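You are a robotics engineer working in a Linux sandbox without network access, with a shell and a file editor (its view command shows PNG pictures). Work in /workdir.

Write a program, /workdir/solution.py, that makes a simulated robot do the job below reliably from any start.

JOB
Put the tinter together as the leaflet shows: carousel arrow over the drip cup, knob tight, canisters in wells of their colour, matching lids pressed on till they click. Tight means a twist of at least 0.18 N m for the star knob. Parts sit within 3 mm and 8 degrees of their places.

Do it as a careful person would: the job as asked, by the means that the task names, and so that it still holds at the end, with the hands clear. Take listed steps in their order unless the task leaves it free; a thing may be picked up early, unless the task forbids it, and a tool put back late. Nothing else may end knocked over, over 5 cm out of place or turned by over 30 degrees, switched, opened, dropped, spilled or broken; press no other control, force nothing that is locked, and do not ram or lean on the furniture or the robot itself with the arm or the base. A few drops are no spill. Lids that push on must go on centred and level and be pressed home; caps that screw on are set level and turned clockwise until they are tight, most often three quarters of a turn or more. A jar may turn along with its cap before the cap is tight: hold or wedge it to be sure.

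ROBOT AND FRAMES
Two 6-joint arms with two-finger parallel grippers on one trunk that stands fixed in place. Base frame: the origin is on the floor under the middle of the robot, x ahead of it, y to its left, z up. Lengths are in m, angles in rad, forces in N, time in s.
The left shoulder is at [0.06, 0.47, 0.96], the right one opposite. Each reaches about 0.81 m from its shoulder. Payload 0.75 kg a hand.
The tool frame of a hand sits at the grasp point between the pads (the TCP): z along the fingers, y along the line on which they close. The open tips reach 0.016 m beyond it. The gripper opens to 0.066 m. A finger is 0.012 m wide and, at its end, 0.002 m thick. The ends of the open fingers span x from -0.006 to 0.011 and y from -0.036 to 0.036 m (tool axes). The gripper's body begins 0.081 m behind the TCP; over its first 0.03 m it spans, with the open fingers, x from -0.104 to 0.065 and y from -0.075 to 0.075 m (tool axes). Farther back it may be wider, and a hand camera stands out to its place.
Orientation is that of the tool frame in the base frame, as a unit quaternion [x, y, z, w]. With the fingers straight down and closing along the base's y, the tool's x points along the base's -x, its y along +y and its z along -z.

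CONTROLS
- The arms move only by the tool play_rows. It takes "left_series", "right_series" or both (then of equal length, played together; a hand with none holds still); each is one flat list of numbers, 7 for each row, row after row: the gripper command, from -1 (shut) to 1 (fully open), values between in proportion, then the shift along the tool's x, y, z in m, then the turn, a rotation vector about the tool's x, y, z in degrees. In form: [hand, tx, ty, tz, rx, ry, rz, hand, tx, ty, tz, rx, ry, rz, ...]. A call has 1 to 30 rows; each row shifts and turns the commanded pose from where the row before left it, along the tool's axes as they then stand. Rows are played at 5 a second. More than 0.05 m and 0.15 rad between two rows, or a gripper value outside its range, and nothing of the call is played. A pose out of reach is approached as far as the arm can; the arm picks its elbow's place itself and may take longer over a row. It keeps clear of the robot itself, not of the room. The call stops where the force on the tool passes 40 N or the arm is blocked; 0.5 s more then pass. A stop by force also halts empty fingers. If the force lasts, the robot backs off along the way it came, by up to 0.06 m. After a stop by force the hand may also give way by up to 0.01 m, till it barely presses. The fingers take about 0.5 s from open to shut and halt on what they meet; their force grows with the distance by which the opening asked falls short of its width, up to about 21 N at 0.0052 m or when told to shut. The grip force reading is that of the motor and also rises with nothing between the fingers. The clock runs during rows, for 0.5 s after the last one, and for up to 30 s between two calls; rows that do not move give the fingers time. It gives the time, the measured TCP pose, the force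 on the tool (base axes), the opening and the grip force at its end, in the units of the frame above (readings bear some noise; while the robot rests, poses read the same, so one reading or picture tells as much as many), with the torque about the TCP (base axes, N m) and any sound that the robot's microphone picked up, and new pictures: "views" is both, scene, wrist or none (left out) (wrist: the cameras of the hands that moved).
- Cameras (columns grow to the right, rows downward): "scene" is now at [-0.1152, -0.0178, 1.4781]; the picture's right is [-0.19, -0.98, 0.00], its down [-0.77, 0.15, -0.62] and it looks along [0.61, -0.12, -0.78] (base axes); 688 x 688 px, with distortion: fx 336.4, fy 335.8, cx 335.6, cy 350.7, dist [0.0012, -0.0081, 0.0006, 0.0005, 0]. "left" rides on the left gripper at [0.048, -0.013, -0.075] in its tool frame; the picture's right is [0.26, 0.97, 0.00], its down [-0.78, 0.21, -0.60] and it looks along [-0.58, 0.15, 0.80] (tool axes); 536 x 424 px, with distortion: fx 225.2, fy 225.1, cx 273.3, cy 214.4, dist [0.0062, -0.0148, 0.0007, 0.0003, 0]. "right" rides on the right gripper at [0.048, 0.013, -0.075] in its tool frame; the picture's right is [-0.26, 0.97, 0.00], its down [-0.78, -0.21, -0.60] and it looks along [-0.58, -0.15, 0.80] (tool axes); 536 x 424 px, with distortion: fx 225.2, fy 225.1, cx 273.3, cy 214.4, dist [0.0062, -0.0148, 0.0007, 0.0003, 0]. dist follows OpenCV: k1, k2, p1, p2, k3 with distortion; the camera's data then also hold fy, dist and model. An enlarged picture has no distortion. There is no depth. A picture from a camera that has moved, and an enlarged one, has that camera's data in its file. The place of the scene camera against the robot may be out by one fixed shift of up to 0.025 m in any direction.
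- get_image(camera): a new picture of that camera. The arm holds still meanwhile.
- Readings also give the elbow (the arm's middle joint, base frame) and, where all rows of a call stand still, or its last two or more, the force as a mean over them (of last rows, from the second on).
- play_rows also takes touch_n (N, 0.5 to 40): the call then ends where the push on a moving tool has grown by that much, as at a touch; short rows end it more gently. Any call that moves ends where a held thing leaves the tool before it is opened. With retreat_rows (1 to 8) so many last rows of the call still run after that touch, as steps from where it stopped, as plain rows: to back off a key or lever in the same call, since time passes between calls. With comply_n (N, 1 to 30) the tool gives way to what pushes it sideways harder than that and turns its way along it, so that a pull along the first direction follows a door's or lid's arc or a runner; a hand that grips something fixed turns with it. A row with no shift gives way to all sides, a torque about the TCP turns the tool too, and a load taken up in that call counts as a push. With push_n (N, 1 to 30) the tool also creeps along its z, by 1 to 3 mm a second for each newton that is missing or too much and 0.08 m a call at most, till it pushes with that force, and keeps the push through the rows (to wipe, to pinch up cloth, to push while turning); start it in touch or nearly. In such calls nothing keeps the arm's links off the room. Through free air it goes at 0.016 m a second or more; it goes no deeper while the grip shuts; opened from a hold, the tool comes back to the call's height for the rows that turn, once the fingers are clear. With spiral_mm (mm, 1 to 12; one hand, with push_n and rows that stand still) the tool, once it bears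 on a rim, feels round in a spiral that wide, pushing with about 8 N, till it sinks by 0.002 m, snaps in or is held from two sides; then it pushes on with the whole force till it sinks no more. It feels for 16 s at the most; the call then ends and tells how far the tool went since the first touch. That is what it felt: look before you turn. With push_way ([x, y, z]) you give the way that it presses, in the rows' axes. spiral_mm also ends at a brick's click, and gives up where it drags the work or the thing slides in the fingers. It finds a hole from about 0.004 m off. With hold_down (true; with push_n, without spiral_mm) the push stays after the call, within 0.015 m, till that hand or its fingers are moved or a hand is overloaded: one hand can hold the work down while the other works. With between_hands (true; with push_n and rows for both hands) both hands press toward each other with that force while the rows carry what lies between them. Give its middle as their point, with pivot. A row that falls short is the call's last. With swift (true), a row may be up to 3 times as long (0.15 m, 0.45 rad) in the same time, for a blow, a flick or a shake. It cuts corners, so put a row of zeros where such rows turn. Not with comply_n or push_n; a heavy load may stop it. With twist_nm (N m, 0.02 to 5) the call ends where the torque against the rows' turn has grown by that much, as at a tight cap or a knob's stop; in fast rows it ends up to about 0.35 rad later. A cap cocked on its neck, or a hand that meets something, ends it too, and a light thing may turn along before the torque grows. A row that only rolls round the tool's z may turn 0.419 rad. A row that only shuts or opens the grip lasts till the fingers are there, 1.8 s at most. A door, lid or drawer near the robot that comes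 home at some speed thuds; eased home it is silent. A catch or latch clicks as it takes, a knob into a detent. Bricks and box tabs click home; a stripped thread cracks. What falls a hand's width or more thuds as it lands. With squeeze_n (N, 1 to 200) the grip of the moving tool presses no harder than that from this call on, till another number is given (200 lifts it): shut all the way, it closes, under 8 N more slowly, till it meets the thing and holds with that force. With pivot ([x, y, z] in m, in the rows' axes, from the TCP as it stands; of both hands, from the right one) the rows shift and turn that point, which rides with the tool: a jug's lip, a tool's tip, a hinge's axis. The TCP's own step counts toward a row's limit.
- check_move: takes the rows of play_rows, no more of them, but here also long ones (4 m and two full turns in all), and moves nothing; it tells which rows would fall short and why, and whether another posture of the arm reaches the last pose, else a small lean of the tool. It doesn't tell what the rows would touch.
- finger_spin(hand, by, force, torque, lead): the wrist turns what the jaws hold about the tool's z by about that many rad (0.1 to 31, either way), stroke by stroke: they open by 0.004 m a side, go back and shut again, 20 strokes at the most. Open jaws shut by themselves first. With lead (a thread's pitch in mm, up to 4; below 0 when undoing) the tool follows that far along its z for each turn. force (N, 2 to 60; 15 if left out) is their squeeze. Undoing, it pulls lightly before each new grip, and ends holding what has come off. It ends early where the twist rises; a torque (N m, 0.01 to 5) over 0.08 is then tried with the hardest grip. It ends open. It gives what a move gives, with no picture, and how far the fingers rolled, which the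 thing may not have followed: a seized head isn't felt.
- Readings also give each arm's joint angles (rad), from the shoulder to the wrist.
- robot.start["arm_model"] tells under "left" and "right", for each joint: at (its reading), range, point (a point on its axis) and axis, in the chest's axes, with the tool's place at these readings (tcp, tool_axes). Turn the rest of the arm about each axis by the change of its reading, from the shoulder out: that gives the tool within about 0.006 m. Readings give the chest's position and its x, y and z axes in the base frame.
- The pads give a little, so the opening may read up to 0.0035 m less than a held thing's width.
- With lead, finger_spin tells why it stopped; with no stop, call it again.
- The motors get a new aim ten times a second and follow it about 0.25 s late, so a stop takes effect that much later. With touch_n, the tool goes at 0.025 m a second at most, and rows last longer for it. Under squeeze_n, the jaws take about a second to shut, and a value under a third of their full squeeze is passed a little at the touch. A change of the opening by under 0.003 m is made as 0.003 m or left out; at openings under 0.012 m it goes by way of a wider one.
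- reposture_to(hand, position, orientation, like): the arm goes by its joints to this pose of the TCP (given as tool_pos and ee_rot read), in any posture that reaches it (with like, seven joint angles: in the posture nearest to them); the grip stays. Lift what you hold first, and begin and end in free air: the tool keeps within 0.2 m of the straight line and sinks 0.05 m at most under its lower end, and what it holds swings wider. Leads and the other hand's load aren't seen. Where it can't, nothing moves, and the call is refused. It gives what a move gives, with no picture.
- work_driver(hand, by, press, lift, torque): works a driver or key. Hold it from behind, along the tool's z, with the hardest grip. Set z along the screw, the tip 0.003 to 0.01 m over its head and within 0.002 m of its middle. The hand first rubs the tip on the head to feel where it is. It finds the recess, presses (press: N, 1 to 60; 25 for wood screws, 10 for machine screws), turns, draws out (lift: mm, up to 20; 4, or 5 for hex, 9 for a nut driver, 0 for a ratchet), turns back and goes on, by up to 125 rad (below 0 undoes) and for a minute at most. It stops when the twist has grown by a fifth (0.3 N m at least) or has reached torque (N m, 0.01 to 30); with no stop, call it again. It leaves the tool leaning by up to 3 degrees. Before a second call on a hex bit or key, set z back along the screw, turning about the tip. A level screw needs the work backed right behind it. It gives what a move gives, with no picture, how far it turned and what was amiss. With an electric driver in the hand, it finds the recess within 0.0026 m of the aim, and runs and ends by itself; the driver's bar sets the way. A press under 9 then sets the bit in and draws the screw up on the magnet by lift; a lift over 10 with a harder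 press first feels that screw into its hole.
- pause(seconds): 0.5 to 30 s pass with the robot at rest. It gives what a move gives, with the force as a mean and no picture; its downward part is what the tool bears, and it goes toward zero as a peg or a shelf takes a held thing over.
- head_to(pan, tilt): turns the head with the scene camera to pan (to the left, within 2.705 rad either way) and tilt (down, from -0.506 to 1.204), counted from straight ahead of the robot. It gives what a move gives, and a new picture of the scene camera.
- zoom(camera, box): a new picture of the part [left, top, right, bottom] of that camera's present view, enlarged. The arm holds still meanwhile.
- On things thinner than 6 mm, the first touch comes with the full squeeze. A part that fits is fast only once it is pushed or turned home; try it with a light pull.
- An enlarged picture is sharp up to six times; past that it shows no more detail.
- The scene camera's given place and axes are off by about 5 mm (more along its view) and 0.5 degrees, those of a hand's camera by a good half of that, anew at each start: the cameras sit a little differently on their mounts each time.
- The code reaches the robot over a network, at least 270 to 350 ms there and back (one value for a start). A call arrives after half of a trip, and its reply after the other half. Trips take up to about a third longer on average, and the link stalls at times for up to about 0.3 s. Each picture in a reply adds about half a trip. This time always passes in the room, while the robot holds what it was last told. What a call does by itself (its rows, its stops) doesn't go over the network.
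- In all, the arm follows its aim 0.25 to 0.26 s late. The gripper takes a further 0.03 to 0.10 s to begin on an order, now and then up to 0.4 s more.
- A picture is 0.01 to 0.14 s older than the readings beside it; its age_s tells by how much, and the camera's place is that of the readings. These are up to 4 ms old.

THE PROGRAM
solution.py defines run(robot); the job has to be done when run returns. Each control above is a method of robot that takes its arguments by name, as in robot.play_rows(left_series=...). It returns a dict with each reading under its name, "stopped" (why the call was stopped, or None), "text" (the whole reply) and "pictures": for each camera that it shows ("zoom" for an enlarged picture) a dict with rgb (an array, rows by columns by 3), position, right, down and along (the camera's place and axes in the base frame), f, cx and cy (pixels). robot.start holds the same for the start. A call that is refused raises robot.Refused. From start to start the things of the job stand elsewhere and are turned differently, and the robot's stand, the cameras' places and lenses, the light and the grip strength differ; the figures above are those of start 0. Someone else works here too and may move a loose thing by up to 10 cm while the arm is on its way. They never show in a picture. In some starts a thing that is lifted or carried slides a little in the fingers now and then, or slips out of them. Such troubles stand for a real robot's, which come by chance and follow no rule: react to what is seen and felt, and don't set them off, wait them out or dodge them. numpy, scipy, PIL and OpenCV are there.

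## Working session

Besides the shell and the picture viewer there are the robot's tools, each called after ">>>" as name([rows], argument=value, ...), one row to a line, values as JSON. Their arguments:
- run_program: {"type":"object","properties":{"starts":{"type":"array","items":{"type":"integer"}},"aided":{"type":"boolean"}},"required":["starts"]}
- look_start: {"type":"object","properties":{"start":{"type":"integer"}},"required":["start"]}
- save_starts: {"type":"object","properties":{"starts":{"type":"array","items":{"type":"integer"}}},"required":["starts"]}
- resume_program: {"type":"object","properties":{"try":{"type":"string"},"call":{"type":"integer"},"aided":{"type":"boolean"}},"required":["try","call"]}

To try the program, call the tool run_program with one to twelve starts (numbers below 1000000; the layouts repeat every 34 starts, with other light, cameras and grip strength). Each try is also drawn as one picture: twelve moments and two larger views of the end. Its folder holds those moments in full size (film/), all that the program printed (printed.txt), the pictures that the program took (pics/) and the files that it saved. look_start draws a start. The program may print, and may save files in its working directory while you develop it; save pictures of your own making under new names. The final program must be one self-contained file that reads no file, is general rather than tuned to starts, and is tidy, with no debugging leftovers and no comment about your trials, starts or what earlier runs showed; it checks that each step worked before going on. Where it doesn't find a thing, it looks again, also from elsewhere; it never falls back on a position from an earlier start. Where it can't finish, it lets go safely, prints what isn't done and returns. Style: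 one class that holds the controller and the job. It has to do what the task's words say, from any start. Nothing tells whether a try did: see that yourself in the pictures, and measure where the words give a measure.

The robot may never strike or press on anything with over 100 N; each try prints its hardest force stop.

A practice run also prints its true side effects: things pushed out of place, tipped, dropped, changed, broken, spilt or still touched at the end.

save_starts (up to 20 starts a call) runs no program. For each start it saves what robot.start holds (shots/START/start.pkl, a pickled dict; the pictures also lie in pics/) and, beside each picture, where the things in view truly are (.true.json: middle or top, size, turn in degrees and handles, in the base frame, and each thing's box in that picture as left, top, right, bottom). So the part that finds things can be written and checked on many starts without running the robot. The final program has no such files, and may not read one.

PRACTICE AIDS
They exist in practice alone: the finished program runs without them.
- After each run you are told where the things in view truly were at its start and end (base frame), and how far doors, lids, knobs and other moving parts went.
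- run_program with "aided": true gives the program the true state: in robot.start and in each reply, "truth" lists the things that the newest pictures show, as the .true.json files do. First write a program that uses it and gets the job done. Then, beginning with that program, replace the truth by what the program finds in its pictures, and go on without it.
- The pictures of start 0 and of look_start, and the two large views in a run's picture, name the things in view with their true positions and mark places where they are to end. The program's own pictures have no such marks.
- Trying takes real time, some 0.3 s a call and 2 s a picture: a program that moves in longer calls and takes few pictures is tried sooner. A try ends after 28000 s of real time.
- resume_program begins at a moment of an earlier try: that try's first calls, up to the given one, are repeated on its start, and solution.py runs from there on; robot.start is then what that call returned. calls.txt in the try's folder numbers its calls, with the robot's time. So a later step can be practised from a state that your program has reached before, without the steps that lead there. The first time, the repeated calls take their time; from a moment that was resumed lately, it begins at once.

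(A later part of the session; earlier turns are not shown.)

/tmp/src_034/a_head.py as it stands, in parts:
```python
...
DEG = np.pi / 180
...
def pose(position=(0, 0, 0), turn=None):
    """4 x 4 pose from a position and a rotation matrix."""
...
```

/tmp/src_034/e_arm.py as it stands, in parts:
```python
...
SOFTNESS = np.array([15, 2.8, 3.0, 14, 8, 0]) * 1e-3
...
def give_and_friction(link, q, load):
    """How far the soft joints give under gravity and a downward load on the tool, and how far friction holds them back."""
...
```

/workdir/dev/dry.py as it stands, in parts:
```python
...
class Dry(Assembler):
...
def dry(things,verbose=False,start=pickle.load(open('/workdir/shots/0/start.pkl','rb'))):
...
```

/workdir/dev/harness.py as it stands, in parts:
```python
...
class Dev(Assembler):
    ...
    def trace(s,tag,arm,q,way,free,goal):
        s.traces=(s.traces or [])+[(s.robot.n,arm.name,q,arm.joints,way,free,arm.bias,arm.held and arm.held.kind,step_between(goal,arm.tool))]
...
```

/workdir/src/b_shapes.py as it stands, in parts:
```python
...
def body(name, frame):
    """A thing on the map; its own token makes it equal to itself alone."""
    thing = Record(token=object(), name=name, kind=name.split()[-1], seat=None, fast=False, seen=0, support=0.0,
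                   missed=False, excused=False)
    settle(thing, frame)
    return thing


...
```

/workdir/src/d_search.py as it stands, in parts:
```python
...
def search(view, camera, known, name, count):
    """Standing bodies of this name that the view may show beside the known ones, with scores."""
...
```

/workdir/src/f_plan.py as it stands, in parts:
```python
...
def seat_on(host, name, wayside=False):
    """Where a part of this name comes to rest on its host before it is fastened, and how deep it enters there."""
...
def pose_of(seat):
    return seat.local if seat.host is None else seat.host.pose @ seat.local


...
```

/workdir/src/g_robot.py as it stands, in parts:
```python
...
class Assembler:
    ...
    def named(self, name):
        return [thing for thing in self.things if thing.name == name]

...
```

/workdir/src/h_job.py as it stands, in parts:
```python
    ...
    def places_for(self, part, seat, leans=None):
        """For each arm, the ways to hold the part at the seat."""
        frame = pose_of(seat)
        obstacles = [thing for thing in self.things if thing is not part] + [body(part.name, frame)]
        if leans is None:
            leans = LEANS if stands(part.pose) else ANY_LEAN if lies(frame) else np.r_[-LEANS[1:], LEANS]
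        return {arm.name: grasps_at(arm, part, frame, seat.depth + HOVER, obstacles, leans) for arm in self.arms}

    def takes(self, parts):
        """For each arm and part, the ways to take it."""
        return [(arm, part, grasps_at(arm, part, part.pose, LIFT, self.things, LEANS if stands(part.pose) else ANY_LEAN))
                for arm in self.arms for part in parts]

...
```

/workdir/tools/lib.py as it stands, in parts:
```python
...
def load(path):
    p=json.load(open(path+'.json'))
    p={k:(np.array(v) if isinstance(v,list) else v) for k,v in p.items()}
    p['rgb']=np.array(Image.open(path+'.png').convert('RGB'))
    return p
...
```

View /tmp/m.jpg

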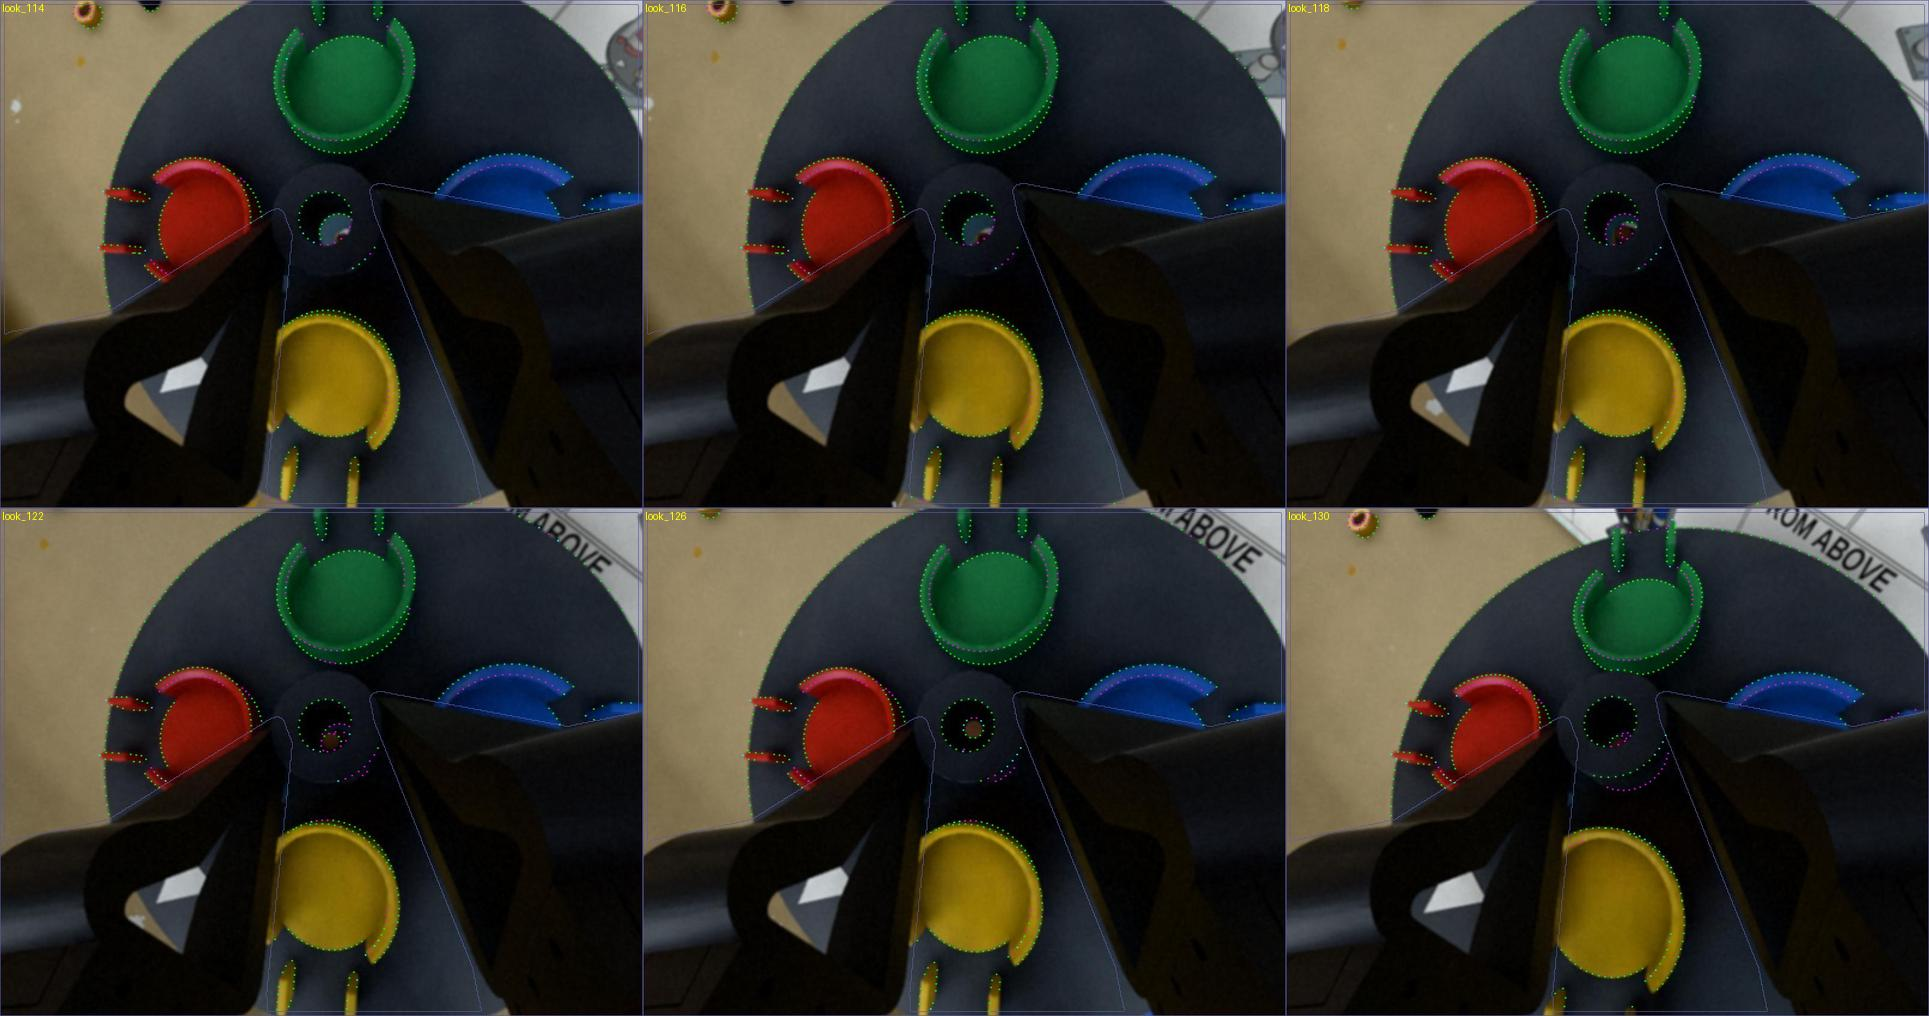

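```bash
cd /workdir && for r in runs/0[23]*_start*; do f=$r/trace.txt; [ -f $f ] || continue; if grep -q "PECK carousel" $f; then echo "== $r"; awk '/carousel (left|right) lean/{p=1} p&&/(lean|above|PECK|seen|left \[|MISHAP|STOP)/{print} p&&/left \[/{p=0}' $f | cut -c1-140 | head -14; fi; done
```

```text
== runs/020_start102
63 t97 carousel left lean/heading [40.0 270.0] -90.00 cost 1.24 1.32 [320.0 40.0 740.0]
80 t127   above 0.00 [4.2 -14.7 43.2 -17.3 -31.7 13.1]
81 t132 STOP stopped in row 17 (left hand): the force on the tool passed its limit at 40 N (the readings are from after the stop); the comma
82 t132   PECK carousel 0.00 0 [9.0 -20.3 44.8 -42.1 -38.7 3.8]
84 t135   above 0.00 [9.7 -15.7 48.7 -81.6 -31.3 13.1]
85 t140 STOP stopped in row 17 (left hand): the force on the tool passed its limit at 40 N (the readings are from after the stop); the comma
86 t140   PECK carousel 0.00 1 [10.3 -19.7 49.8 -93.5 -40.9 0.3]
88 t142   above 0.00 [11.1 -19.9 49.7 -92.8 -29.1 17.0]
89 t148 STOP stopped in row 20 (left hand): the force on the tool passed its limit at 40 N (the readings are from after the stop); the comma
90 t148   PECK carousel 0.00 2 [12.0 -20.4 50.5 -103.5 -35.1 8.0]
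92 t151   above 0.00 [12.6 -20.1 50.2 -101.2 -20.5 22.2]
93 t156 STOP stopped in row 20 (left hand): the force on the tool passed its limit at 40 N (the readings are from after the stop); the comma
94 t156   PECK carousel 0.00 3 [11.0 -18.5 50.6 -109.2 -22.7 14.3]
95 t159 STOP stopped in row 7 (left hand): the force on the tool passed its limit at 45 N (the readings are from after the stop); the comman
== runs/020_start104
95 t152 carousel left lean/heading [30.0 250.0] 250.00 cost 1.05 1.01 [360.0 100.0 740.0]
110 t177   above 0.00 [-1.7 2.5 3.1 6.4 5.3 -5.5]
112 t180   PECK carousel 0.00 0 [2.4 -2.2 0.4 -3.6 -2.0 -5.3]
114 t182   seen [2.2 -1.8 0.4 -1.6 -2.3 -4.2]
118 t188   left [0.1 0.0 0.2 1.8 1.4 -3.2] 429 0.76
118 t188 carousel right lean/heading [30.0 70.0] 70.00 cost 1.19 1.23 final
135 t214   above 55.00 [0.3 -0.8 61.1 3.7 -1.6 -3.1]
137 t218   PECK carousel 55.00 0 [-0.6 1.2 47.6 2.6 -0.3 3.0]
139 t220   above 36.00 [-0.9 0.1 41.2 -1.1 -4.0 0.1]
141 t223   PECK carousel 36.00 0 [0.3 -0.1 30.8 -58.3 31.4 -19.7]
143 t226   above 6.60 [-0.6 -0.4 12.4 -1.5 -3.0 -3.3]
145 t228   PECK carousel 6.60 0 [0.3 0.2 0.4 -3.8 0.1 1.4]
147 t231   seen [0.3 0.2 0.3 1.3 1.7 -2.4]
151 t236   left [-0.0 0.2 0.2 -2.8 0.7 -7.5] 396 0.78
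== runs/023_start114
101 t160 carousel right lean/heading [40.0 80.0] 80.00 cost 1.67 1.33 final
118 t185   above 55.00 [0.8 -1.1 63.7 9.4 -5.3 -0.5]
120 t188   PECK carousel 55.00 0 [1.1 -2.7 48.3 3.1 -2.2 -2.1]
122 t190   above 36.00 [0.3 -1.2 42.2 1.1 -2.5 -2.9]
124 t193   PECK carousel 36.00 0 [0.7 -1.1 35.6 -33.4 -4.9 13.1]
126 t195   above 36.00 [0.2 -1.1 41.9 -24.9 -0.9 9.5]
128 t198   PECK carousel 36.00 1 [0.6 -2.5 29.5 -85.3 19.3 36.8]
130 t201   above 6.60 [0.8 -1.2 12.8 -2.0 -2.7 0.6]
132 t203   PECK carousel 6.60 0 [0.3 -1.1 2.1 -8.0 -1.3 8.3]
134 t206   seen [0.2 -1.1 2.1 -7.7 -1.0 9.1]
138 t211   left [-0.1 -0.6 1.4 -6.2 1.1 9.6] 374 0.72
== runs/023_start115
58 t94 carousel left lean/heading [40.0 290.0] 290.00 cost 1.26 1.47 final
75 t122   above 55.00 [-0.7 -0.2 62.1 0.9 0.9 -0.4]
77 t125   PECK carousel 55.00 0 [0.1 -0.6 48.7 0.5 0.5 1.5]
79 t127   above 36.00 [-0.9 -0.4 41.3 1.6 1.9 -1.6]
81 t130   PECK carousel 36.00 0 [0.1 0.1 33.6 27.4 11.7 7.6]
83 t132   above 36.00 [-1.3 -0.0 42.1 22.2 7.1 5.4]
85 t135   PECK carousel 36.00 1 [-0.5 -1.0 34.0 42.8 14.8 12.4]
87 t138   above 36.00 [0.1 0.9 41.8 19.7 4.1 7.9]
89 t140   PECK carousel 36.00 2 [0.2 -0.7 33.6 27.3 5.0 15.0]
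91 t143   above 36.00 [1.1 -0.7 40.4 15.0 2.5 7.2]
93 t146   PECK carousel 36.00 3 [0.6 -1.8 34.3 40.5 6.5 19.9]
95 t148   above 36.00 [-1.2 -0.0 41.8 26.4 0.3 7.3]
97 t151   PECK carousel 36.00 4 [-1.1 -0.2 29.3 -7.0 -6.2 3.9]
99 t153   above 6.60 [-0.2 -0.0 11.6 1.0 -1.6 0.7]
== runs/023_start116
61 t98 carousel left lean/heading [30.0 300.0] 300.00 cost 1.13 1.46 final
78 t125   above 55.00 [-0.5 -0.3 59.8 4.7 1.2 1.4]
80 t128   PECK carousel 55.00 0 [1.4 -1.5 47.3 -1.0 -1.7 -6.3]
82 t130   above 36.00 [1.9 1.1 40.6 5.2 -0.8 7.4]
84 t133   PECK carousel 36.00 0 [-0.0 1.3 26.2 9.8 2.6 -1.0]
86 t136   above 6.60 [-0.3 0.0 11.6 7.2 -0.6 0.0]
88 t138   PECK carousel 6.60 0 [-0.1 0.3 -0.1 5.1 -2.8 0.0]
90 t141   seen [-1.2 1.4 0.4 9.6 -0.3 -0.9]
94 t146   left [-0.8 0.5 -0.3 -2.3 1.1 -3.5] 395 0.69
== runs/027_start105
79 t125 carousel left lean/heading [30.0 300.0] 300.00 cost 1.03 1.51 final
98 t156   above 55.00 [-2.8 2.1 55.6 10.2 14.1 0.0]
100 t160   PECK carousel 55.00 0 [0.0 -0.8 48.9 -0.5 -3.6 -5.2]
102 t162   above 36.00 [-0.6 -0.5 41.1 -1.3 1.6 -2.5]
104 t165   PECK carousel 36.00 0 [0.4 0.1 34.2 31.7 19.7 -1.1]
106 t167   above 36.00 [1.1 0.0 44.1 -0.3 -2.5 0.9]
108 t170   PECK carousel 36.00 1 [0.9 0.1 34.9 16.4 7.1 2.1]
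110 t173   above 36.00 [0.5 0.4 43.9 14.5 5.8 -0.3]
112 t176   PECK carousel 36.00 2 [1.6 0.4 35.7 -3.4 -8.1 -0.1]
114 t178   above 36.00 [-0.4 -0.3 39.2 5.3 3.7 0.0]
116 t181   PECK carousel 36.00 3 [0.6 -1.7 36.2 4.3 -0.6 -1.2]
118 t183   above 36.00 [0.6 -0.3 43.2 0.3 -5.0 -3.2]
120 t186   PECK carousel 36.00 4 [-0.4 -0.7 34.9 -4.4 -5.3 -4.9]
122 t188   above 36.00 [2.1 1.7 41.0 0.9 5.4 -3.0]
== runs/027_start139
64 t97 carousel left lean/heading [30.0 300.0] 300.00 cost 1.03 1.52 final
83 t126   above 55.00 [0.4 -0.6 64.9 -2.0 0.9 -4.9]
85 t129   PECK carousel 55.00 0 [-0.8 -0.1 45.7 4.8 4.1 -7.4]
87 t131   above 36.00 [0.3 0.1 43.5 3.7 1.3 -3.0]
89 t134   PECK carousel 36.00 0 [0.3 0.2 27.7 2.6 0.2 -4.2]
91 t136   above 6.60 [-0.7 -0.1 11.7 -0.7 -2.4 -2.8]
93 t139   PECK carousel 6.60 0 [-0.3 0.3 -0.0 3.5 -1.2 0.5]
95 t141   seen [-0.5 0.3 -0.2 1.2 -0.1 1.0]
99 t146   left [-0.1 -0.4 -0.8 0.8 -0.8 1.0] 389 0.65
== runs/031_start117
37 t55 carousel left lean/heading [30.0 250.0] 250.00 cost 1.02 0.99 [360.0 80.0 740.0]
55 t80   seen [0.9 -1.1 0.4 -1.1 -1.4 -0.0]
59 t84   left [-0.0 0.0 0.1 0.7 -0.1 -5.0] 425 0.76
106 t152 carousel right lean/heading [30.0 80.0] 80.00 cost 1.15 1.23 final
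123 t175   above 55.00 [-1.8 -1.0 62.4] [0.0 0.0 0.0]
125 t178   PECK carousel 55.00 0 [-0.4 -0.7 48.6]
127 t180   above 36.00 [-0.4 -0.7 42.0] [0.0 0.0 0.0]
129 t182   PECK carousel 36.00 0 [0.5 -0.2 30.2]
131 t185   above 6.60 [-0.5 -0.0 13.6] [0.0 0.0 0.0]
133 t187   PECK carousel 6.60 0 [0.1 0.1 1.0]
135 t189   seen [0.2 0.0 1.0 2.6 -1.9 -1.9]
139 t194   left [-0.1 0.3 0.4 -0.1 -4.0 1.1] 423 0.70
== runs/031_start118
71 t105 carousel left lean/heading [30.0 260.0] 260.00 cost 1.05 0.99 [360.0 80.0 740.0]
93 t138   seen [-1.3 -0.1 -0.6 -2.4 1.0 -5.5]
97 t143   left [-0.1 0.0 0.1 -2.3 -1.8 -1.8] 413 0.78
146 t214 carousel right lean/heading [30.0 80.0] 80.00 cost 1.17 1.23 final
163 t237   above 55.00 [-0.0 -2.6 62.7] [0.0 0.0 0.0]
165 t240   PECK carousel 55.00 0 [1.6 -3.0 47.9]
165 t240   above 36.00 [1.6 -3.0 47.9] [0.0 0.0 0.0]
167 t244   PECK carousel 36.00 0 [0.5 -1.5 29.4]
169 t246   above 6.60 [-0.1 -0.8 11.6] [0.0 0.0 0.0]
171 t249   PECK carousel 6.60 0 [-0.2 -0.3 0.4]
173 t251   seen [-0.1 -0.3 0.3 3.0 0.3 -1.2]
177 t257   left [0.1 0.3 0.3 -0.3 0.8 -0.6] 411 0.73
== runs/033_start119
63 t96 carousel left lean/heading [40.0 280.0] 280.00 cost 1.21 1.55 final
79 t122   above 55.00 [0.8 1.1 60.4] [0.0 0.0 0.0]
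81 t125   PECK carousel 55.00 0 [1.3 -0.9 48.9]
83 t127   above 36.00 [0.7 -0.2 42.5] [0.0 0.0 0.0]
85 t130   PECK carousel 36.00 0 [-0.6 0.8 30.1]
87 t133   above 6.60 [0.1 0.1 14.4] [0.0 0.0 0.0]
89 t135   PECK carousel 6.60 0 [0.4 -0.5 0.6]
91 t138   seen [0.5 -0.6 0.5 3.7 1.0 -5.1]
95 t143   left [0.3 -0.6 -0.0 2.3 -0.4 -5.4] 383 0.70
== runs/033_start120
65 t99 carousel left lean/heading [40.0 290.0] 290.00 cost 1.18 1.43 final
84 t128   above 55.00 [-0.1 -1.3 63.2] [0.0 0.0 0.0]
86 t131   PECK carousel 55.00 0 [-1.7 -1.8 48.3]
88 t133   above 36.00 [2.8 2.0 43.1] [0.0 0.0 0.0]
90 t136   PECK carousel 36.00 0 [-0.2 0.1 33.4]
92 t138   above 36.00 [2.0 1.1 43.9] [0.4 -0.3 0.0]
94 t141   PECK carousel 36.00 1 [1.0 -0.2 34.6]
96 t143   above 36.00 [1.2 2.1 39.9] [-0.2 -0.6 0.0]
98 t146   PECK carousel 36.00 2 [1.7 -1.1 35.4]
100 t148   above 36.00 [-1.2 1.2 35.0] [-0.7 -0.4 0.0]
102 t151   PECK carousel 36.00 3 [0.1 -0.4 33.5]
104 t154   above 6.60 [-1.0 0.5 23.9] [0.0 0.0 0.0]
106 t157   PECK carousel 6.60 0 [-0.5 -0.1 1.3]
108 t159   seen [-0.2 0.0 0.2 6.1 -0.9 0.1]
== runs/035_start210
63 t100 carousel left lean/heading [30.0 300.0] 300.00 cost 1.02 1.48 final
80 t126   above 55.00 [-0.0 0.8 63.9] [0.0 0.0 0.0]
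82 t129   PECK carousel 55.00 0 [0.8 0.1 48.2]
84 t131   above 36.00 [0.1 0.3 40.6] [0.0 0.0 0.0]
86 t134   PECK carousel 36.00 0 [0.9 -0.6 35.5]
88 t136   above 36.00 [-1.3 1.7 40.3] [-0.6 0.4 0.0]
90 t139   PECK carousel 36.00 1 [-0.4 0.1 29.4]
92 t141   above 6.60 [-0.5 0.2 12.4] [0.0 0.0 0.0]
94 t144   PECK carousel 6.60 0 [-0.2 0.1 0.1]
96 t146   seen [-1.1 0.9 -0.1 -1.6 1.4 0.5]
100 t151   left [-0.8 0.7 -0.1 -0.4 -0.1 -0.3] 408 0.72
== runs/035_start211
39 t67 carousel right lean/heading [40.0 60.0] 60.00 cost 2.18 1.40 final
58 t99 STOP stopped (right hand): the arm was blocked; the commanded pose is now the measured one
58 t99 MISHAP the right arm was held up: stopped (right hand): the arm was blocked; the commanded pose is now the measured one
59 t100 MISHAP in withdrawing the right arm was held up: None
66 t107 carousel right lean/heading [40.0 60.0] 60.00 cost 1.74 1.40 final
79 t132 MISHAP the right arm was held up: None
86 t140   seen [-1.0 0.2 0.1 -1.0 1.9 5.4]
90 t145   left [-0.1 0.0 0.0 -0.8 0.0 1.1] 394 0.83
98 t154 carousel right lean/heading [40.0 60.0] 60.00 cost 1.74 1.40 final
116 t182   above 55.00 [0.3 0.9 62.6] [0.0 0.0 0.0]
118 t185   PECK carousel 55.00 0 [-1.9 2.0 48.7]
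120 t188   above 36.00 [-3.2 2.2 40.2] [0.0 0.0 0.0]
122 t191   PECK carousel 36.00 0 [2.4 1.9 35.9]
124 t193   above 36.00 [-3.9 1.2 40.3] [-1.6 -1.3 0.0]
== runs/035_start212
112 t174 carousel right lean/heading [40.0 50.0] 50.00 cost 2.89 1.50 final
132 t203   above 55.00 [-0.2 0.4 61.7] [0.0 0.0 0.0]
134 t206   PECK carousel 55.00 0 [-4.0 2.4 46.8]
134 t206   above 36.00 [-4.0 2.4 46.8] [0.0 0.0 0.0]
136 t210   PECK carousel 36.00 0 [-0.6 1.3 33.5]
138 t212   above 36.00 [-1.2 0.6 40.7] [0.4 -0.9 0.0]
140 t215   PECK carousel 36.00 1 [-1.2 0.7 28.0]
142 t217   above 6.60 [-0.5 0.1 11.6] [0.0 0.0 0.0]
144 t220   PECK carousel 6.60 0 [-0.2 0.5 0.6]
146 t222   seen [-0.5 0.4 0.3 -1.4 3.6 2.5]
150 t228   left [-0.2 0.5 -0.5 -0.9 7.0 3.7] 377 0.81
== runs/035_start213
68 t112 carousel left lean/heading [40.0 280.0] 280.00 cost 1.17 1.55 final
86 t140   above 55.00 [-0.8 -0.4 60.0] [0.0 0.0 0.0]
88 t143   PECK carousel 55.00 0 [-0.2 -1.0 45.0]
88 t143   above 36.00 [-0.2 -1.0 45.0] [0.0 0.0 0.0]
90 t147   PECK carousel 36.00 0 [-0.4 -0.6 28.6]
92 t149   above 6.60 [-0.7 -0.5 11.9] [0.0 0.0 0.0]
94 t152   PECK carousel 6.60 0 [-0.6 -0.6 -0.3]
96 t154   seen [-0.5 -0.6 -0.6 -0.7 0.2 -2.5]
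100 t160   left [-0.1 -0.7 -0.3 0.8 -1.1 -6.5] 373 0.77
```

```bash
cd /workdir; grep -l spiral -r runs/*/calls.txt | head
```

```text
(no output)
```

```bash
cd /workdir && awk '/carousel (left|right) lean/{p=1} p{print} p&&/left \[/{p=0}' runs/033_start120/trace.txt | cut -c1-200 | tail -42; awk '/carousel (left|right) lean/{p=1} p{print} p&&/left \[/{p=0}' runs/035_start212/trace.txt | cut -c1-200 | tail -28
```

```text
65 t99 carousel left lean/heading [40.0 290.0] 290.00 cost 1.18 1.43 final
65 t99   travel 0.05 0 0
68 t107   travel 0.05 0 0
71 t110     look [0.2 0.8 -0.6 -1.3 1.4 -0.0] [('base', 95, 0.39)]
73 t113     look [-0.4 0.4 -0.1 0.6 0.3 -0.2] [('base', 78, 0.36)]
75 t116   width 35.0 miss [0.3 -0.5 0.3 0.2 -1.8 0.4] 482 0.74
76 t116     look [-0.1 0.4 -0.4 0.7 0.3 0.1] held 462 0.72 [0.3 -0.5 -0.2 -2.0 -1.2 3.1] 
78 t118     look [0.1 0.1 0.4 -1.1 -0.1 0.6] held 463 0.71 [0.1 -0.1 0.0 -4.8 -3.9 3.5] [('base', 69, 0.42)]
78 t118   travel 0.05 0.13 0.04
82 t126     look [0.2 -0.0 -0.2 -0.9 -0.9 -0.5] held 464 0.68 [-0.0 0.0 -0.0 0.6 0.8 -0.2] [('yellow lid', 35, 0.31)]
84 t128     look [0.1 0.0 0.0 -0.4 -0.1 -0.2] held 463 0.68 [0.0 0.0 0.0 -0.0 -0.3 0.1] [('yellow lid', 35, 0.43)]
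84 t128   above 55.00 [-0.1 -1.3 63.2] [0.0 0.0 0.0]
86 t131     look [-0.6 -0.9 -0.4 0.3 -1.6 -1.4] held 461 0.68 [0.0 0.0 0.0 0.1 -1.3 0.3] 
86 t131   PECK carousel 55.00 0 [-1.7 -1.8 48.3]
88 t133     look [-0.1 0.1 0.3 -0.9 -0.2 0.5] held 459 0.67 [-0.0 0.0 -0.0 -0.3 -0.2 0.2] 
88 t133   above 36.00 [2.8 2.0 43.1] [0.0 0.0 0.0]
90 t136     look [0.0 -0.2 -0.2 0.3 0.1 0.3] held 457 0.69 [-0.4 0.5 0.1 20.1 13.1 7.0] 
90 t136   PECK carousel 36.00 0 [-0.2 0.1 33.4]
92 t138     look [0.0 0.1 -0.1 0.1 -0.0 0.1] held 465 0.69 [-0.1 0.2 -0.0 7.6 5.6 2.7] 
92 t138   above 36.00 [2.0 1.1 43.9] [0.4 -0.3 0.0]
94 t141     look [-0.1 -0.1 0.1 -0.2 0.0 0.0] held 437 0.71 [-0.0 0.7 -2.2 4.8 -4.6 69.8] 
94 t141   PECK carousel 36.00 1 [1.0 -0.2 34.6]
96 t143     look [-0.3 -0.1 -0.3 0.4 -0.2 -0.6] held 438 0.73 [-0.0 0.1 0.0 3.4 -0.2 0.5] [('yellow lid', 34, 0.44)]
96 t143   above 36.00 [1.2 2.1 39.9] [-0.2 -0.6 0.0]
98 t146     look [0.1 -0.1 0.0 -0.3 0.2 0.2] held 437 0.72 [-0.0 0.0 0.0 0.3 0.5 -0.1] 
98 t146   PECK carousel 36.00 2 [1.7 -1.1 35.4]
100 t148     look [-0.2 -0.1 -0.0 0.3 0.0 -0.6] held 437 0.73 [-0.0 0.0 -0.0 1.0 0.5 0.0] [('yellow lid', 32, 0.41)]
100 t148   above 36.00 [-1.2 1.2 35.0] [-0.7 -0.4 0.0]
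102 t151     look [0.2 -0.1 -0.0 -0.2 -0.1 0.3] held 435 0.72 [-0.0 0.0 -0.0 0.2 0.0 0.0] [('yellow lid', 34, 0.41)]
102 t151   PECK carousel 36.00 3 [0.1 -0.4 33.5]
104 t154     look [-0.0 0.0 -0.0 -0.1 -0.0 0.1] held 466 0.64 [-1.1 3.8 0.4 126.6 36.9 -0.2] [('yellow lid', 32, 0.44)]
104 t154   above 6.60 [-1.0 0.5 23.9] [0.0 0.0 0.0]
106 t157     look [-0.0 -0.0 0.2 -0.3 0.4 0.4] held 457 0.64 [0.0 0.0 0.2 2.1 0.8 -0.1] 
106 t157   PECK carousel 6.60 0 [-0.5 -0.1 1.3]
108 t159     look [0.2 -0.0 0.0 0.5 0.0 0.3] held 458 0.62 [0.0 0.0 0.0 0.1 0.1 -0.1] [('red lid', 43, 0.42)]
108 t159   seen [-0.2 0.0 0.2 6.1 -0.9 0.1]
112 t164     look [-0.0 0.3 0.1 0.9 -0.7 -1.0] [('base', 24, 0.17), ('green lid', 34, 0.38), ('yellow lid', 35, 0.4)]
112 t164   left [0.0 -0.3 -0.7 -0.6 -1.9 2.0] 383 0.69
112 t174 carousel right lean/heading [40.0 50.0] 50.00 cost 2.89 1.50 final
112 t174   travel 0.05 0.04 0.08
119 t186     look [1.0 1.0 -0.2 1.7 3.0 -0.9] 
121 t189     look [0.1 0.0 0.1 -0.1 0.4 0.0] 
123 t192   width 35.0 miss [0.8 0.8 1.4 2.7 -1.4 5.6] 477 0.78
124 t192     look [0.0 0.0 0.0 0.0 0.0 0.0] held 508 0.73 [0.2 0.7 0.6 -1.7 2.5 6.6] 
126 t195     look [0.0 0.0 0.0 0.0 0.0 0.0] held 509 0.70 [0.0 0.1 0.0 3.8 -0.8 2.0] 
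126 t195   travel 0.05 0.08 0.08
130 t201     look [0.2 -0.4 -0.3 -1.9 1.2 0.0] held 508 0.74 [-0.0 -0.0 0.0 -0.1 0.1 0.5] [('spacer', 30, 0.27)]
132 t203     look [1.9 -1.4 0.3 1.7 1.8 4.2] held 509 0.74 [0.0 -0.0 0.0 -0.0 0.1 -0.0] [('spacer', 30, 0.27)]
132 t203   above 55.00 [-0.2 0.4 61.7] [0.0 0.0 0.0]
134 t206     look [-2.0 0.5 -0.5 -0.7 2.9 -6.0] held 505 0.73 [-0.0 -0.0 0.0 -0.3 0.1 0.2] [('spacer', 27, 0.3)]
134 t206   PECK carousel 55.00 0 [-4.0 2.4 46.8]
134 t206   above 36.00 [-4.0 2.4 46.8] [0.0 0.0 0.0]
136 t210     look [-0.5 1.3 -0.2 -1.2 -0.7 -0.0] held 496 0.73 [-0.9 -1.6 0.1 -64.6 38.0 18.7] 
136 t210   PECK carousel 36.00 0 [-0.6 1.3 33.5]
138 t212     look [-0.2 0.2 -0.0 -0.3 -0.2 -0.5] held 491 0.70 [-0.2 -0.3 0.0 -11.1 6.9 4.1] [('spacer', 30, 0.27)]
138 t212   above 36.00 [-1.2 0.6 40.7] [0.4 -0.9 0.0]
140 t215     look [0.2 -0.4 -0.2 -0.1 0.2 -0.1] held 487 0.73 [-0.0 -0.0 0.0 -0.3 -0.1 0.0] [('spacer', 30, 0.23)]
140 t215   PECK carousel 36.00 1 [-1.2 0.7 28.0]
142 t217     look [0.6 0.1 0.2 -0.6 -0.2 0.3] held 486 0.69 [0.0 0.0 0.0 -0.1 -0.1 0.2] 
142 t217   above 6.60 [-0.5 0.1 11.6] [0.0 0.0 0.0]
144 t220     look [-0.1 -0.3 0.1 -0.6 -0.2 0.2] held 477 0.67 [-0.0 -0.0 -0.0 -0.8 0.9 0.8] 
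144 t220   PECK carousel 6.60 0 [-0.2 0.5 0.6]
146 t222     look [-0.1 0.1 0.2 -0.1 -0.5 0.2] held 483 0.68 [-0.1 -0.1 0.0 -2.1 3.7 2.1] 
146 t222   seen [-0.5 0.4 0.3 -1.4 3.6 2.5]
150 t228     look [0.2 0.0 -0.2 0.6 1.8 -0.5] [('spacer', 30, 0.27)]
150 t228   left [-0.2 0.5 -0.5 -0.9 7.0 3.7] 377 0.81
```

```bash
cd /workdir && cat > dev/t_torque.py <<'EOF'
exec(open('/workdir/dev/dry.py').read().split("if __name__")[0])
M=pickle.load(open('/workdir/dev/maps.pkl','rb'))
L={int(k.split('start')[-1])%34:k for k in sorted(M)}
start=pickle.load(open('/workdir/shots/0/start.pkl','rb'))
for l in sorted(L):
    R=type('R',(),dict(start=start,Refused=KeyError)); j=Dry(R); j.things=[body(*b) for b in M[L[l]]]
    car=j.named('carousel')[0]; seat=seat_on(j.named('base')[0],'carousel')
    tau=lambda arm,q: -give_and_friction(arm.link,q,3.7)[0][1]/SOFTNESS[1]
    puts=j.places_for(car,seat); out='%2d car %s spindle %s'%(l,np.round(car.pose[:2,3],2),np.round(pose_of(seat)[:2,3],2))
    for arm,_,ways in j.takes([car]):
        for tag,W in (('take',ways),('put',puts[arm.name])):
            W=W[W[:,0]<6]
            if len(W):
                T=np.abs([tau(arm,w[3:]) for w in W]); k=T.argmin(); b=W[:,0].argmin()
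                out+=' | %s %s %.1f (l%d c%.1f) best %.1f'%(arm.name[0],tag,T[k],round(W[k,1]/DEG),W[k,0],T[b])
    print(out)
EOF
python dev/t_torque.py
```

```text
 0 car [0.51 0.1 ] spindle [ 0.54 -0.13] | l take 9.9 (l40 c1.6) best 10.5 | r put 9.6 (l60 c5.1) best 10.5
 1 car [0.47 0.14] spindle [ 0.55 -0.1 ] | l take 8.8 (l40 c1.6) best 9.8 | r put 10.2 (l50 c3.0) best 11.0
 2 car [0.5  0.14] spindle [ 0.54 -0.12] | l take 9.4 (l40 c4.1) best 10.2 | r put 9.6 (l60 c5.1) best 10.5
 3 car [0.58 0.26] spindle [ 0.56 -0.  ] | l take 9.6 (l40 c1.8) best 10.2 | l put 11.4 (l60 c5.3) best 11.8 | r put 11.3 (l60 c5.6) best 11.9
 4 car [0.5  0.22] spindle [ 0.54 -0.02] | l take 8.5 (l40 c1.7) best 9.4 | l put 11.3 (l60 c5.3) best 11.8 | r put 11.0 (l60 c5.0) best 11.7
 5 car [0.45 0.1 ] spindle [ 0.55 -0.11] | l take 9.1 (l40 c2.0) best 10.0 | r take 11.9 (l40 c2.5) best 12.0 | r put 9.9 (l60 c5.3) best 10.8
 7 car [0.48 0.08] spindle [ 0.54 -0.12] | l take 9.7 (l40 c3.8) best 10.4 | r take 12.0 (l40 c1.6) best 12.0 | r put 9.5 (l60 c5.1) best 10.6
 8 car [0.44 0.12] spindle [ 0.53 -0.1 ] | l take 8.7 (l40 c1.7) best 9.7 | l put 12.5 (l60 c5.5) best 12.6 | r take 12.2 (l40 c2.0) best 12.3 | r put 9.7 (l60 c5.2) best 10.6
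 9 car [0.47 0.25] spindle [0.53 0.  ] | l take 7.7 (l40 c5.1) best 8.9 | l put 10.9 (l60 c5.2) best 11.8 | r put 11.0 (l60 c5.4) best 11.9
10 car [0.58 0.24] spindle [ 0.55 -0.01] | l take 9.7 (l40 c1.6) best 10.4 | l put 11.4 (l60 c5.3) best 11.9 | r put 11.2 (l60 c5.4) best 11.9
11 car [0.52 0.12] spindle [ 0.54 -0.1 ] | l take 9.9 (l40 c1.4) best 10.4 | l put 12.6 (l60 c5.7) best 12.7 | r put 9.9 (l60 c5.2) best 10.9
```

```bash
cd /workdir && cat > dev/t_tilt.py <<'EOF'
import re,glob,numpy as np,collections
S=collections.defaultdict(list)
for f in sorted(glob.glob('/workdir/runs/0[2-9]*/trace.txt')):
    if int(f.split('/')[-2][:3])<27: continue
    cur=None
    for l in open(f):
        if 'lean/heading' in l:
            cur=l.split()[2:4]; cur=cur[1] if cur[0] in('red','green','blue','yellow') else cur[0]; t=np.zeros(3); mx=0; pecks=0; n0=l.split()[0]
        elif cur and ' held ' in l:
            m=re.search(r'held \d+ [\d.]+ \[([^\]]*)\]',l); v=np.array(m.group(1).split(),float); t+=v[3:]; mx=max(mx,np.linalg.norm(t[:2]))
        elif cur and 'PECK' in l: pecks+=1
        elif cur and ('  left [' in l or 'MISHAP' in l):
            S[cur].append((round(mx/17.45,1),pecks,f.split('/')[-2][-3:]+':'+n0)); cur=None
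for k,v in S.items():
    print(k,len(v),'mean pecks %.1f'%np.mean([x[1] for x in v]),'tilt',[x for x in sorted(v)[::-1][:6]],'pecks',sorted([x[1] for x in v])[::-1][:8])
EOF
python dev/t_tilt.py | sed 's/np.float64//g'
```

```text
Traceback (most recent call last):
  File "/workdir/dev/t_tilt.py", line 10, in <module>
    m=re.search(r'held \d+ [\d.]+ \[([^\]]*)\]',l); v=np.array(m.group(1).split(),float); t+=v[3:]; mx=max(mx,np.linalg.norm(t[:2]))
                                                               ^^^^^^^
AttributeError: 'NoneType' object has no attribute 'group'
```

```bash
cd /workdir && sed -i "s/elif cur and ' held ' in l:/elif cur and '] held ' in l:/" dev/t_tilt.py && python dev/t_tilt.py | sed 's/np.float64//g'
```

```text
cup 12 mean pecks 0.9 tilt [((0.9), 1, '117:10'), ((0.7), 1, '139:10'), ((0.7), 1, '118:43'), ((0.5), 1, '120:11'), ((0.4), 2, '213:11'), ((0.4), 1, '211:10')] pecks [2, 1, 1, 1, 1, 1, 1, 1]
lid 50 mean pecks 2.3 tilt [((0.9), 14, '139:580'), ((0.8), 2, '212:719'), ((0.6), 2, '210:1403'), ((0.6), 2, '210:1154'), ((0.6), 0, '213:40'), ((0.5), 5, '105:744')] pecks [14, 8, 5, 5, 5, 4, 4, 4]
carousel 14 mean pecks 4.6 tilt [((31.4), 21, '211:98'), ((16.5), 15, '105:79'), ((9.5), 6, '120:65'), ((5.3), 4, '212:112'), ((4.2), 3, '119:63'), ((3.6), 4, '210:63')] pecks [21, 15, 6, 4, 4, 3, 3, 3]
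spacer 16 mean pecks 1.2 tilt [((1.1), 3, '212:172'), ((0.7), 2, '120:112'), ((0.5), 2, '213:100'), ((0.3), 2, '139:99'), ((0.3), 2, '118:236'), ((0.3), 0, '212:150')] pecks [3, 3, 2, 2, 2, 2, 2, 2]
knob 18 mean pecks 1.9 tilt [((0.5), 16, '118:612'), ((0.2), 6, '119:125'), ((0.2), 1, '118:711'), ((0.1), 3, '120:140'), ((0.1), 1, '213:138'), ((0.1), 1, '210:133')] pecks [16, 6, 3, 3, 2, 1, 1, 1]
canister 36 mean pecks 0.8 tilt [((3.2), 0, '120:291'), ((2.1), 1, '139:283'), ((1.7), 1, '120:244'), ((1.2), 1, '139:312'), ((1.2), 1, '120:314'), ((1.1), 1, '139:341')] pecks [2, 1, 1, 1, 1, 1, 1, 1]
stirrer 40 mean pecks 0.5 tilt [((1.1), 1, '212:510'), ((0.9), 1, '212:485'), ((0.9), 1, '210:507'), ((0.9), 1, '105:512'), ((0.8), 1, '213:397'), ((0.8), 1, '139:399')] pecks [1, 1, 1, 1, 1, 1, 1, 1]
plunger 20 mean pecks 1.0 tilt [((0.8), 1, '105:880'), ((0.7), 2, '213:720'), ((0.7), 1, '213:809'), ((0.6), 1, '139:872'), ((0.6), 1, '139:844'), ((0.5), 1, '212:860')] pecks [2, 1, 1, 1, 1, 1, 1, 1]
```

```bash
cd /workdir && cat > dev/t_land.py <<'EOF'
exec(open('/workdir/dev/harness.py').read())
import sys
np.set_printoptions(linewidth=200,precision=1,suppress=True)
for r in sys.argv[1:]:
    log,tr=pickle.load(open('/workdir/runs/%s/log.pkl'%r,'rb'))
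    print(r); prev=None
    for n,arm,q,got,way,free,bias,kind,miss in tr:
        if kind=='carousel': print(n,arm[0],int(free),'way',way*1e3,'err',(got-q)*1e3,'bias',bias*1e3,'miss',miss[:3]*1e3)
EOF
python dev/t_land.py 033_start120 035_start212 031_start118 | cut -c1-220
```

```text
033_start120
77 l 1 way [  -0.5  -82.7   -1.4 -140.1   34.   159.6] err [-3.1  7.7 -4.5  3.7  8.  -8.2] bias [-0.6  1.3 -1.6  1.1  1.1 -0.8] miss [ 0.2  0.2 -2.2]
83 l 1 way [  2.8   3.   32.7  12.9 -37.2 -16.6] err [  1.1   5.3 -10.5   1.    5.4   2.3] bias [ 0.3 -1.  -0.3 -0.  -1.3  1.6] miss [-0.1 -1.4  0.2]
85 l 0 way [  0.1   7.8  12.2   8.2 -17.9 -12. ] err [ 1.   2.  -2.6  4.8  3.8 -2.2] bias [-0.  -2.6  2.7 -0.3 -2.9  0.9] miss [-1.1 -1.  -0.4]
87 l 0 way [ -2.7   3.1  16.4   6.4 -21.2 -10.9] err [-4.9  1.6 -5.4  3.2  1.2 -5.1] bias [-0.  -2.6  2.7 -0.3 -2.9  0.9] miss [2.7 1.5 1.2]
89 l 0 way [  0.1   9.3   9.3   8.5 -16.5 -12. ] err [-0.3 -0.8 -9.7 -0.7  9.9  5.1] bias [-0.  -2.6  2.7 -0.3 -2.9  0.9] miss [ 0.2 -0.6  3.5]
91 l 0 way [ -3.5 -23.4  27.8  28.3 -20.9 -34.8] err [-2.4 -0.4 -4.7 -0.6  2.9 -1.1] bias [-0.  -2.6  2.7 -0.3 -2.9  0.9] miss [1.5 0.7 1.9]
93 l 0 way [  0.1  10.    8.2  10.  -15.7 -13.6] err [-0.8 -6.5 -6.1  3.   6.   2.3] bias [-0.  -2.6  2.7 -0.3 -2.9  0.9] miss [ 0.7 -0.9  6.6]
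95 l 0 way [-12.7  18.6 -62.1  26.1  81.6 -62.7] err [-4.   5.4 -5.6 -1.3  4.9  5.2] bias [-0.  -2.6  2.7 -0.3 -2.9  0.9] miss [ 1.7  1.9 -1.9]
97 l 0 way [  0.1   9.4   9.    9.5 -15.5 -13.8] err [-1.  -5.1 -3.9  2.9 -0.9  3.1] bias [-0.  -2.6  2.7 -0.3 -2.9  0.9] miss [ 1.5 -0.6  5.3]
99 l 0 way [  2.7 -16.    5.8 -13.1  10.9  11.3] err [-1.5 11.8 -3.7 -0.7  5.   5. ] bias [-0.  -2.6  2.7 -0.3 -2.9  0.9] miss [-0.2  1.2 -6.9]
101 l 0 way [  0.1   9.5   8.9   9.6 -15.4 -13.9] err [-0.9 -4.4  0.3  4.1 -0.7 -1.9] bias [-0.  -2.6  2.7 -0.3 -2.9  0.9] miss [ 0.5 -0.3  3.2]
103 l 0 way [  1.   26.7  18.2  20.  -37.2 -31.7] err [  2.9 -13.4  -3.2   5.2   0.5   1.5] bias [-0.  -2.6  2.7 -0.3 -2.9  0.9] miss [-0.1 -3.2 10.7]
105 l 0 way [  0.1  13.6   1.7  16.3  -9.5 -20.2] err [ 1.3 -1.   1.3  1.4 -0.  -1.8] bias [-0.  -2.6  2.7 -0.3 -2.9  0.9] miss [-0.8 -0.6  0.3]
107 l 0 way [ 0.   2.3  0.2  2.7 -1.5 -3.3] err [ 2.6 -1.7  1.8 -3.8 -5.1  1.6] bias [-0.  -2.6  2.7 -0.3 -2.9  0.9] miss [-0.4 -0.8  0.3]
109 l 0 way [ 0. -0.  0.  0. -0. -0.] err [ 1.  -0.7  5.2  7.  -7.3 -2.8] bias [-0.  -2.6  2.7 -0.3 -2.9  0.9] miss [-0.1 -0.2 -0.7]
035_start212
125 r 1 way [ -0.1 -60.5  -1.5 -24.6  60.1  29. ] err [-1.3  5.7 -6.1  4.8  4.6 -8.8] bias [ 2.4  2.8 -1.5  1.8  2.5 -3.8] miss [ 0.2 -0.1 -1.9]
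131 r 1 way [ -3.8  14.5  14.6  28.1 -32.  -29.2] err [ 1.5  1.9 -0.8  6.4  2.3 -7. ] bias [ 2.7  1.1  0.3  0.4  1.1 -1.2] miss [-1.   1.2 -0.8]
133 r 0 way [ -0.   12.8   7.5  18.7 -18.3 -20.7] err [ 1.2  5.  -6.2  5.3  8.7 -3.2] bias [ 2.3  0.5  0.6 -1.5  0.4  0.9] miss [-0.8  1.6 -1.3]
135 r 0 way [ -0.   13.8   5.8  22.5 -17.1 -24.4] err [ 0.4 -3.9 -3.4  1.3 -1.3  2.4] bias [ 2.3  0.5  0.6 -1.5  0.4  0.9] miss [1.2 1.  3.8]
137 r 0 way [ -12.6  -29.6   56.9  204.1  -58.4 -184.9] err [  3.1   2.9  -4.2 -13.7   3.6  13. ] bias [ 2.3  0.5  0.6 -1.5  0.4  0.9] miss [-0.7  1.4 -0.9]
139 r 0 way [ -0.   15.    4.6  47.1 -13.4 -49.2] err [  2.7   3.5  -0.2  15.7  -1.1 -14. ] bias [ 2.3  0.5  0.6 -1.5  0.4  0.9] miss [-1.   1.8 -1.3]
141 r 0 way [ -1.2  31.4   3.8  94.9 -23.7 -97.1] err [-0.6  1.6 -1.4 -7.9  3.4  7.4] bias [ 2.3  0.5  0.6 -1.5  0.4  0.9] miss [-0.2 -0.2 -0.9]
143 r 0 way [ -0.   16.5   1.9  62.4  -9.6 -64.3] err [ 1.6  0.5 -0.3 -2.8 -4.7  0.6] bias [ 2.3  0.5  0.6 -1.5  0.4  0.9] miss [ 0.2  0.3 -0.1]
145 r 0 way [-0.   1.3  0.1  5.1 -0.7 -5.2] err [-1.   0.2 -1.8 -5.8  3.2  7.7] bias [ 2.3  0.5  0.6 -1.5  0.4  0.9] miss [ 0.2 -0.1  0.2]
147 r 0 way [-0. -0.  0. -0.  0.  0.] err [-0.7  0.1 -1.5  0.5 -1.6  0.2] bias [ 2.3  0.5  0.6 -1.5  0.4  0.9] miss [ 0.9 -0.2  0.6]
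031_start118
85 l 1 way [ -0.4 -59.8 -11.8 -25.9  59.9  46.9] err [ 0.9  5.2 -4.6 -2.9 -0.5  2.7] bias [ 1.2  0.3  1.8 -1.7 -1.4  1.5] miss [ 0.5 -0.3 -1.7]
90 l 1 way [  1.7  29.   -1.7  41.  -21.7 -44.2] err [ 0.8  3.   0.5 -7.7 -1.4  5.9] bias [ 0.9 -1.2  3.2 -0.8 -1.3  0.6] miss [-0.5  0.9 -1.9]
92 l 0 way [  0.1  15.5  -0.8  19.7  -9.6 -22.6] err [  0.7   0.9  -1.8 -10.8   7.4   4.5] bias [ 0.7 -2.1  3.   1.5 -0.8 -1.1] miss [-1.3  0.3 -0.5]
94 l 0 way [ 0.  0.  0.  0.  0. -0.] err [-0.1 -1.4  2.2 -3.7 -2.   1.7] bias [ 0.7 -2.1  3.   1.5 -0.8 -1.1] miss [-0.1  0.8 -0.1]
156 r 1 way [ -0.6 -56.7 -13.  -27.5  64.4  38.2] err [-0.4  5.9 -1.5  0.   5.2  0.5] bias [-1.   0.1  2.7  0.3 -0.5  0.7] miss [-0.8 -1.1 -3.6]
162 r 1 way [  4.2  14.1  13.4   5.  -24.1 -11.5] err [-2.1 -3.8  6.3  3.5 -6.6 -1.9] bias [-0.9 -1.7  3.1  0.2 -2.   0.6] miss [ 0.6 -0.9  0.6]
164 r 0 way [  0.1   9.   11.4   6.2 -18.1 -11.2] err [-1.6  2.4 -1.1  2.1 -0.4  0.1] bias [-0.3 -0.6  1.2 -0.8 -0.   1.2] miss [ 0.6 -0.4 -0.8]
166 r 0 way [  0.1  10.2   9.2   6.7 -17.2 -11.3] err [-0.4  0.1  0.1 -3.4 -3.1  2.5] bias [-0.3 -0.6  1.2 -0.8 -0.   1.2] miss [ 0.9 -0.5 -0.2]
168 r 0 way [  1.2  26.4  11.2  19.1 -30.8 -23.4] err [ 1.2 -0.3  1.8 -3.8 -6.5  0.3] bias [-0.3 -0.6  1.2 -0.8 -0.   1.2] miss [ 0.6  0.1 -0.4]
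170 r 0 way [  0.1  12.    6.    7.3 -15.7 -11.5] err [ 2.2 -0.2 -0.4 -3.2 -3.4  6.7] bias [-0.3 -0.6  1.2 -0.8 -0.   1.2] miss [0.1 0.8 0.2]
172 r 0 way [ 0.   0.6  0.3  0.4 -0.8 -0.6] err [ 0.9 -1.4  1.6  3.5 -2.7 -0.4] bias [-0.3 -0.6  1.2 -0.8 -0.   1.2] miss [-0.2  0.8  0.6]
174 r 0 way [ 0.  0. -0. -0.  0.  0.] err [ 1.7  2.2 -4.7  0.8 -1.4  2.6] bias [-0.3 -0.6  1.2 -0.8 -0.   1.2] miss [0.6 1.5 0.4]
```

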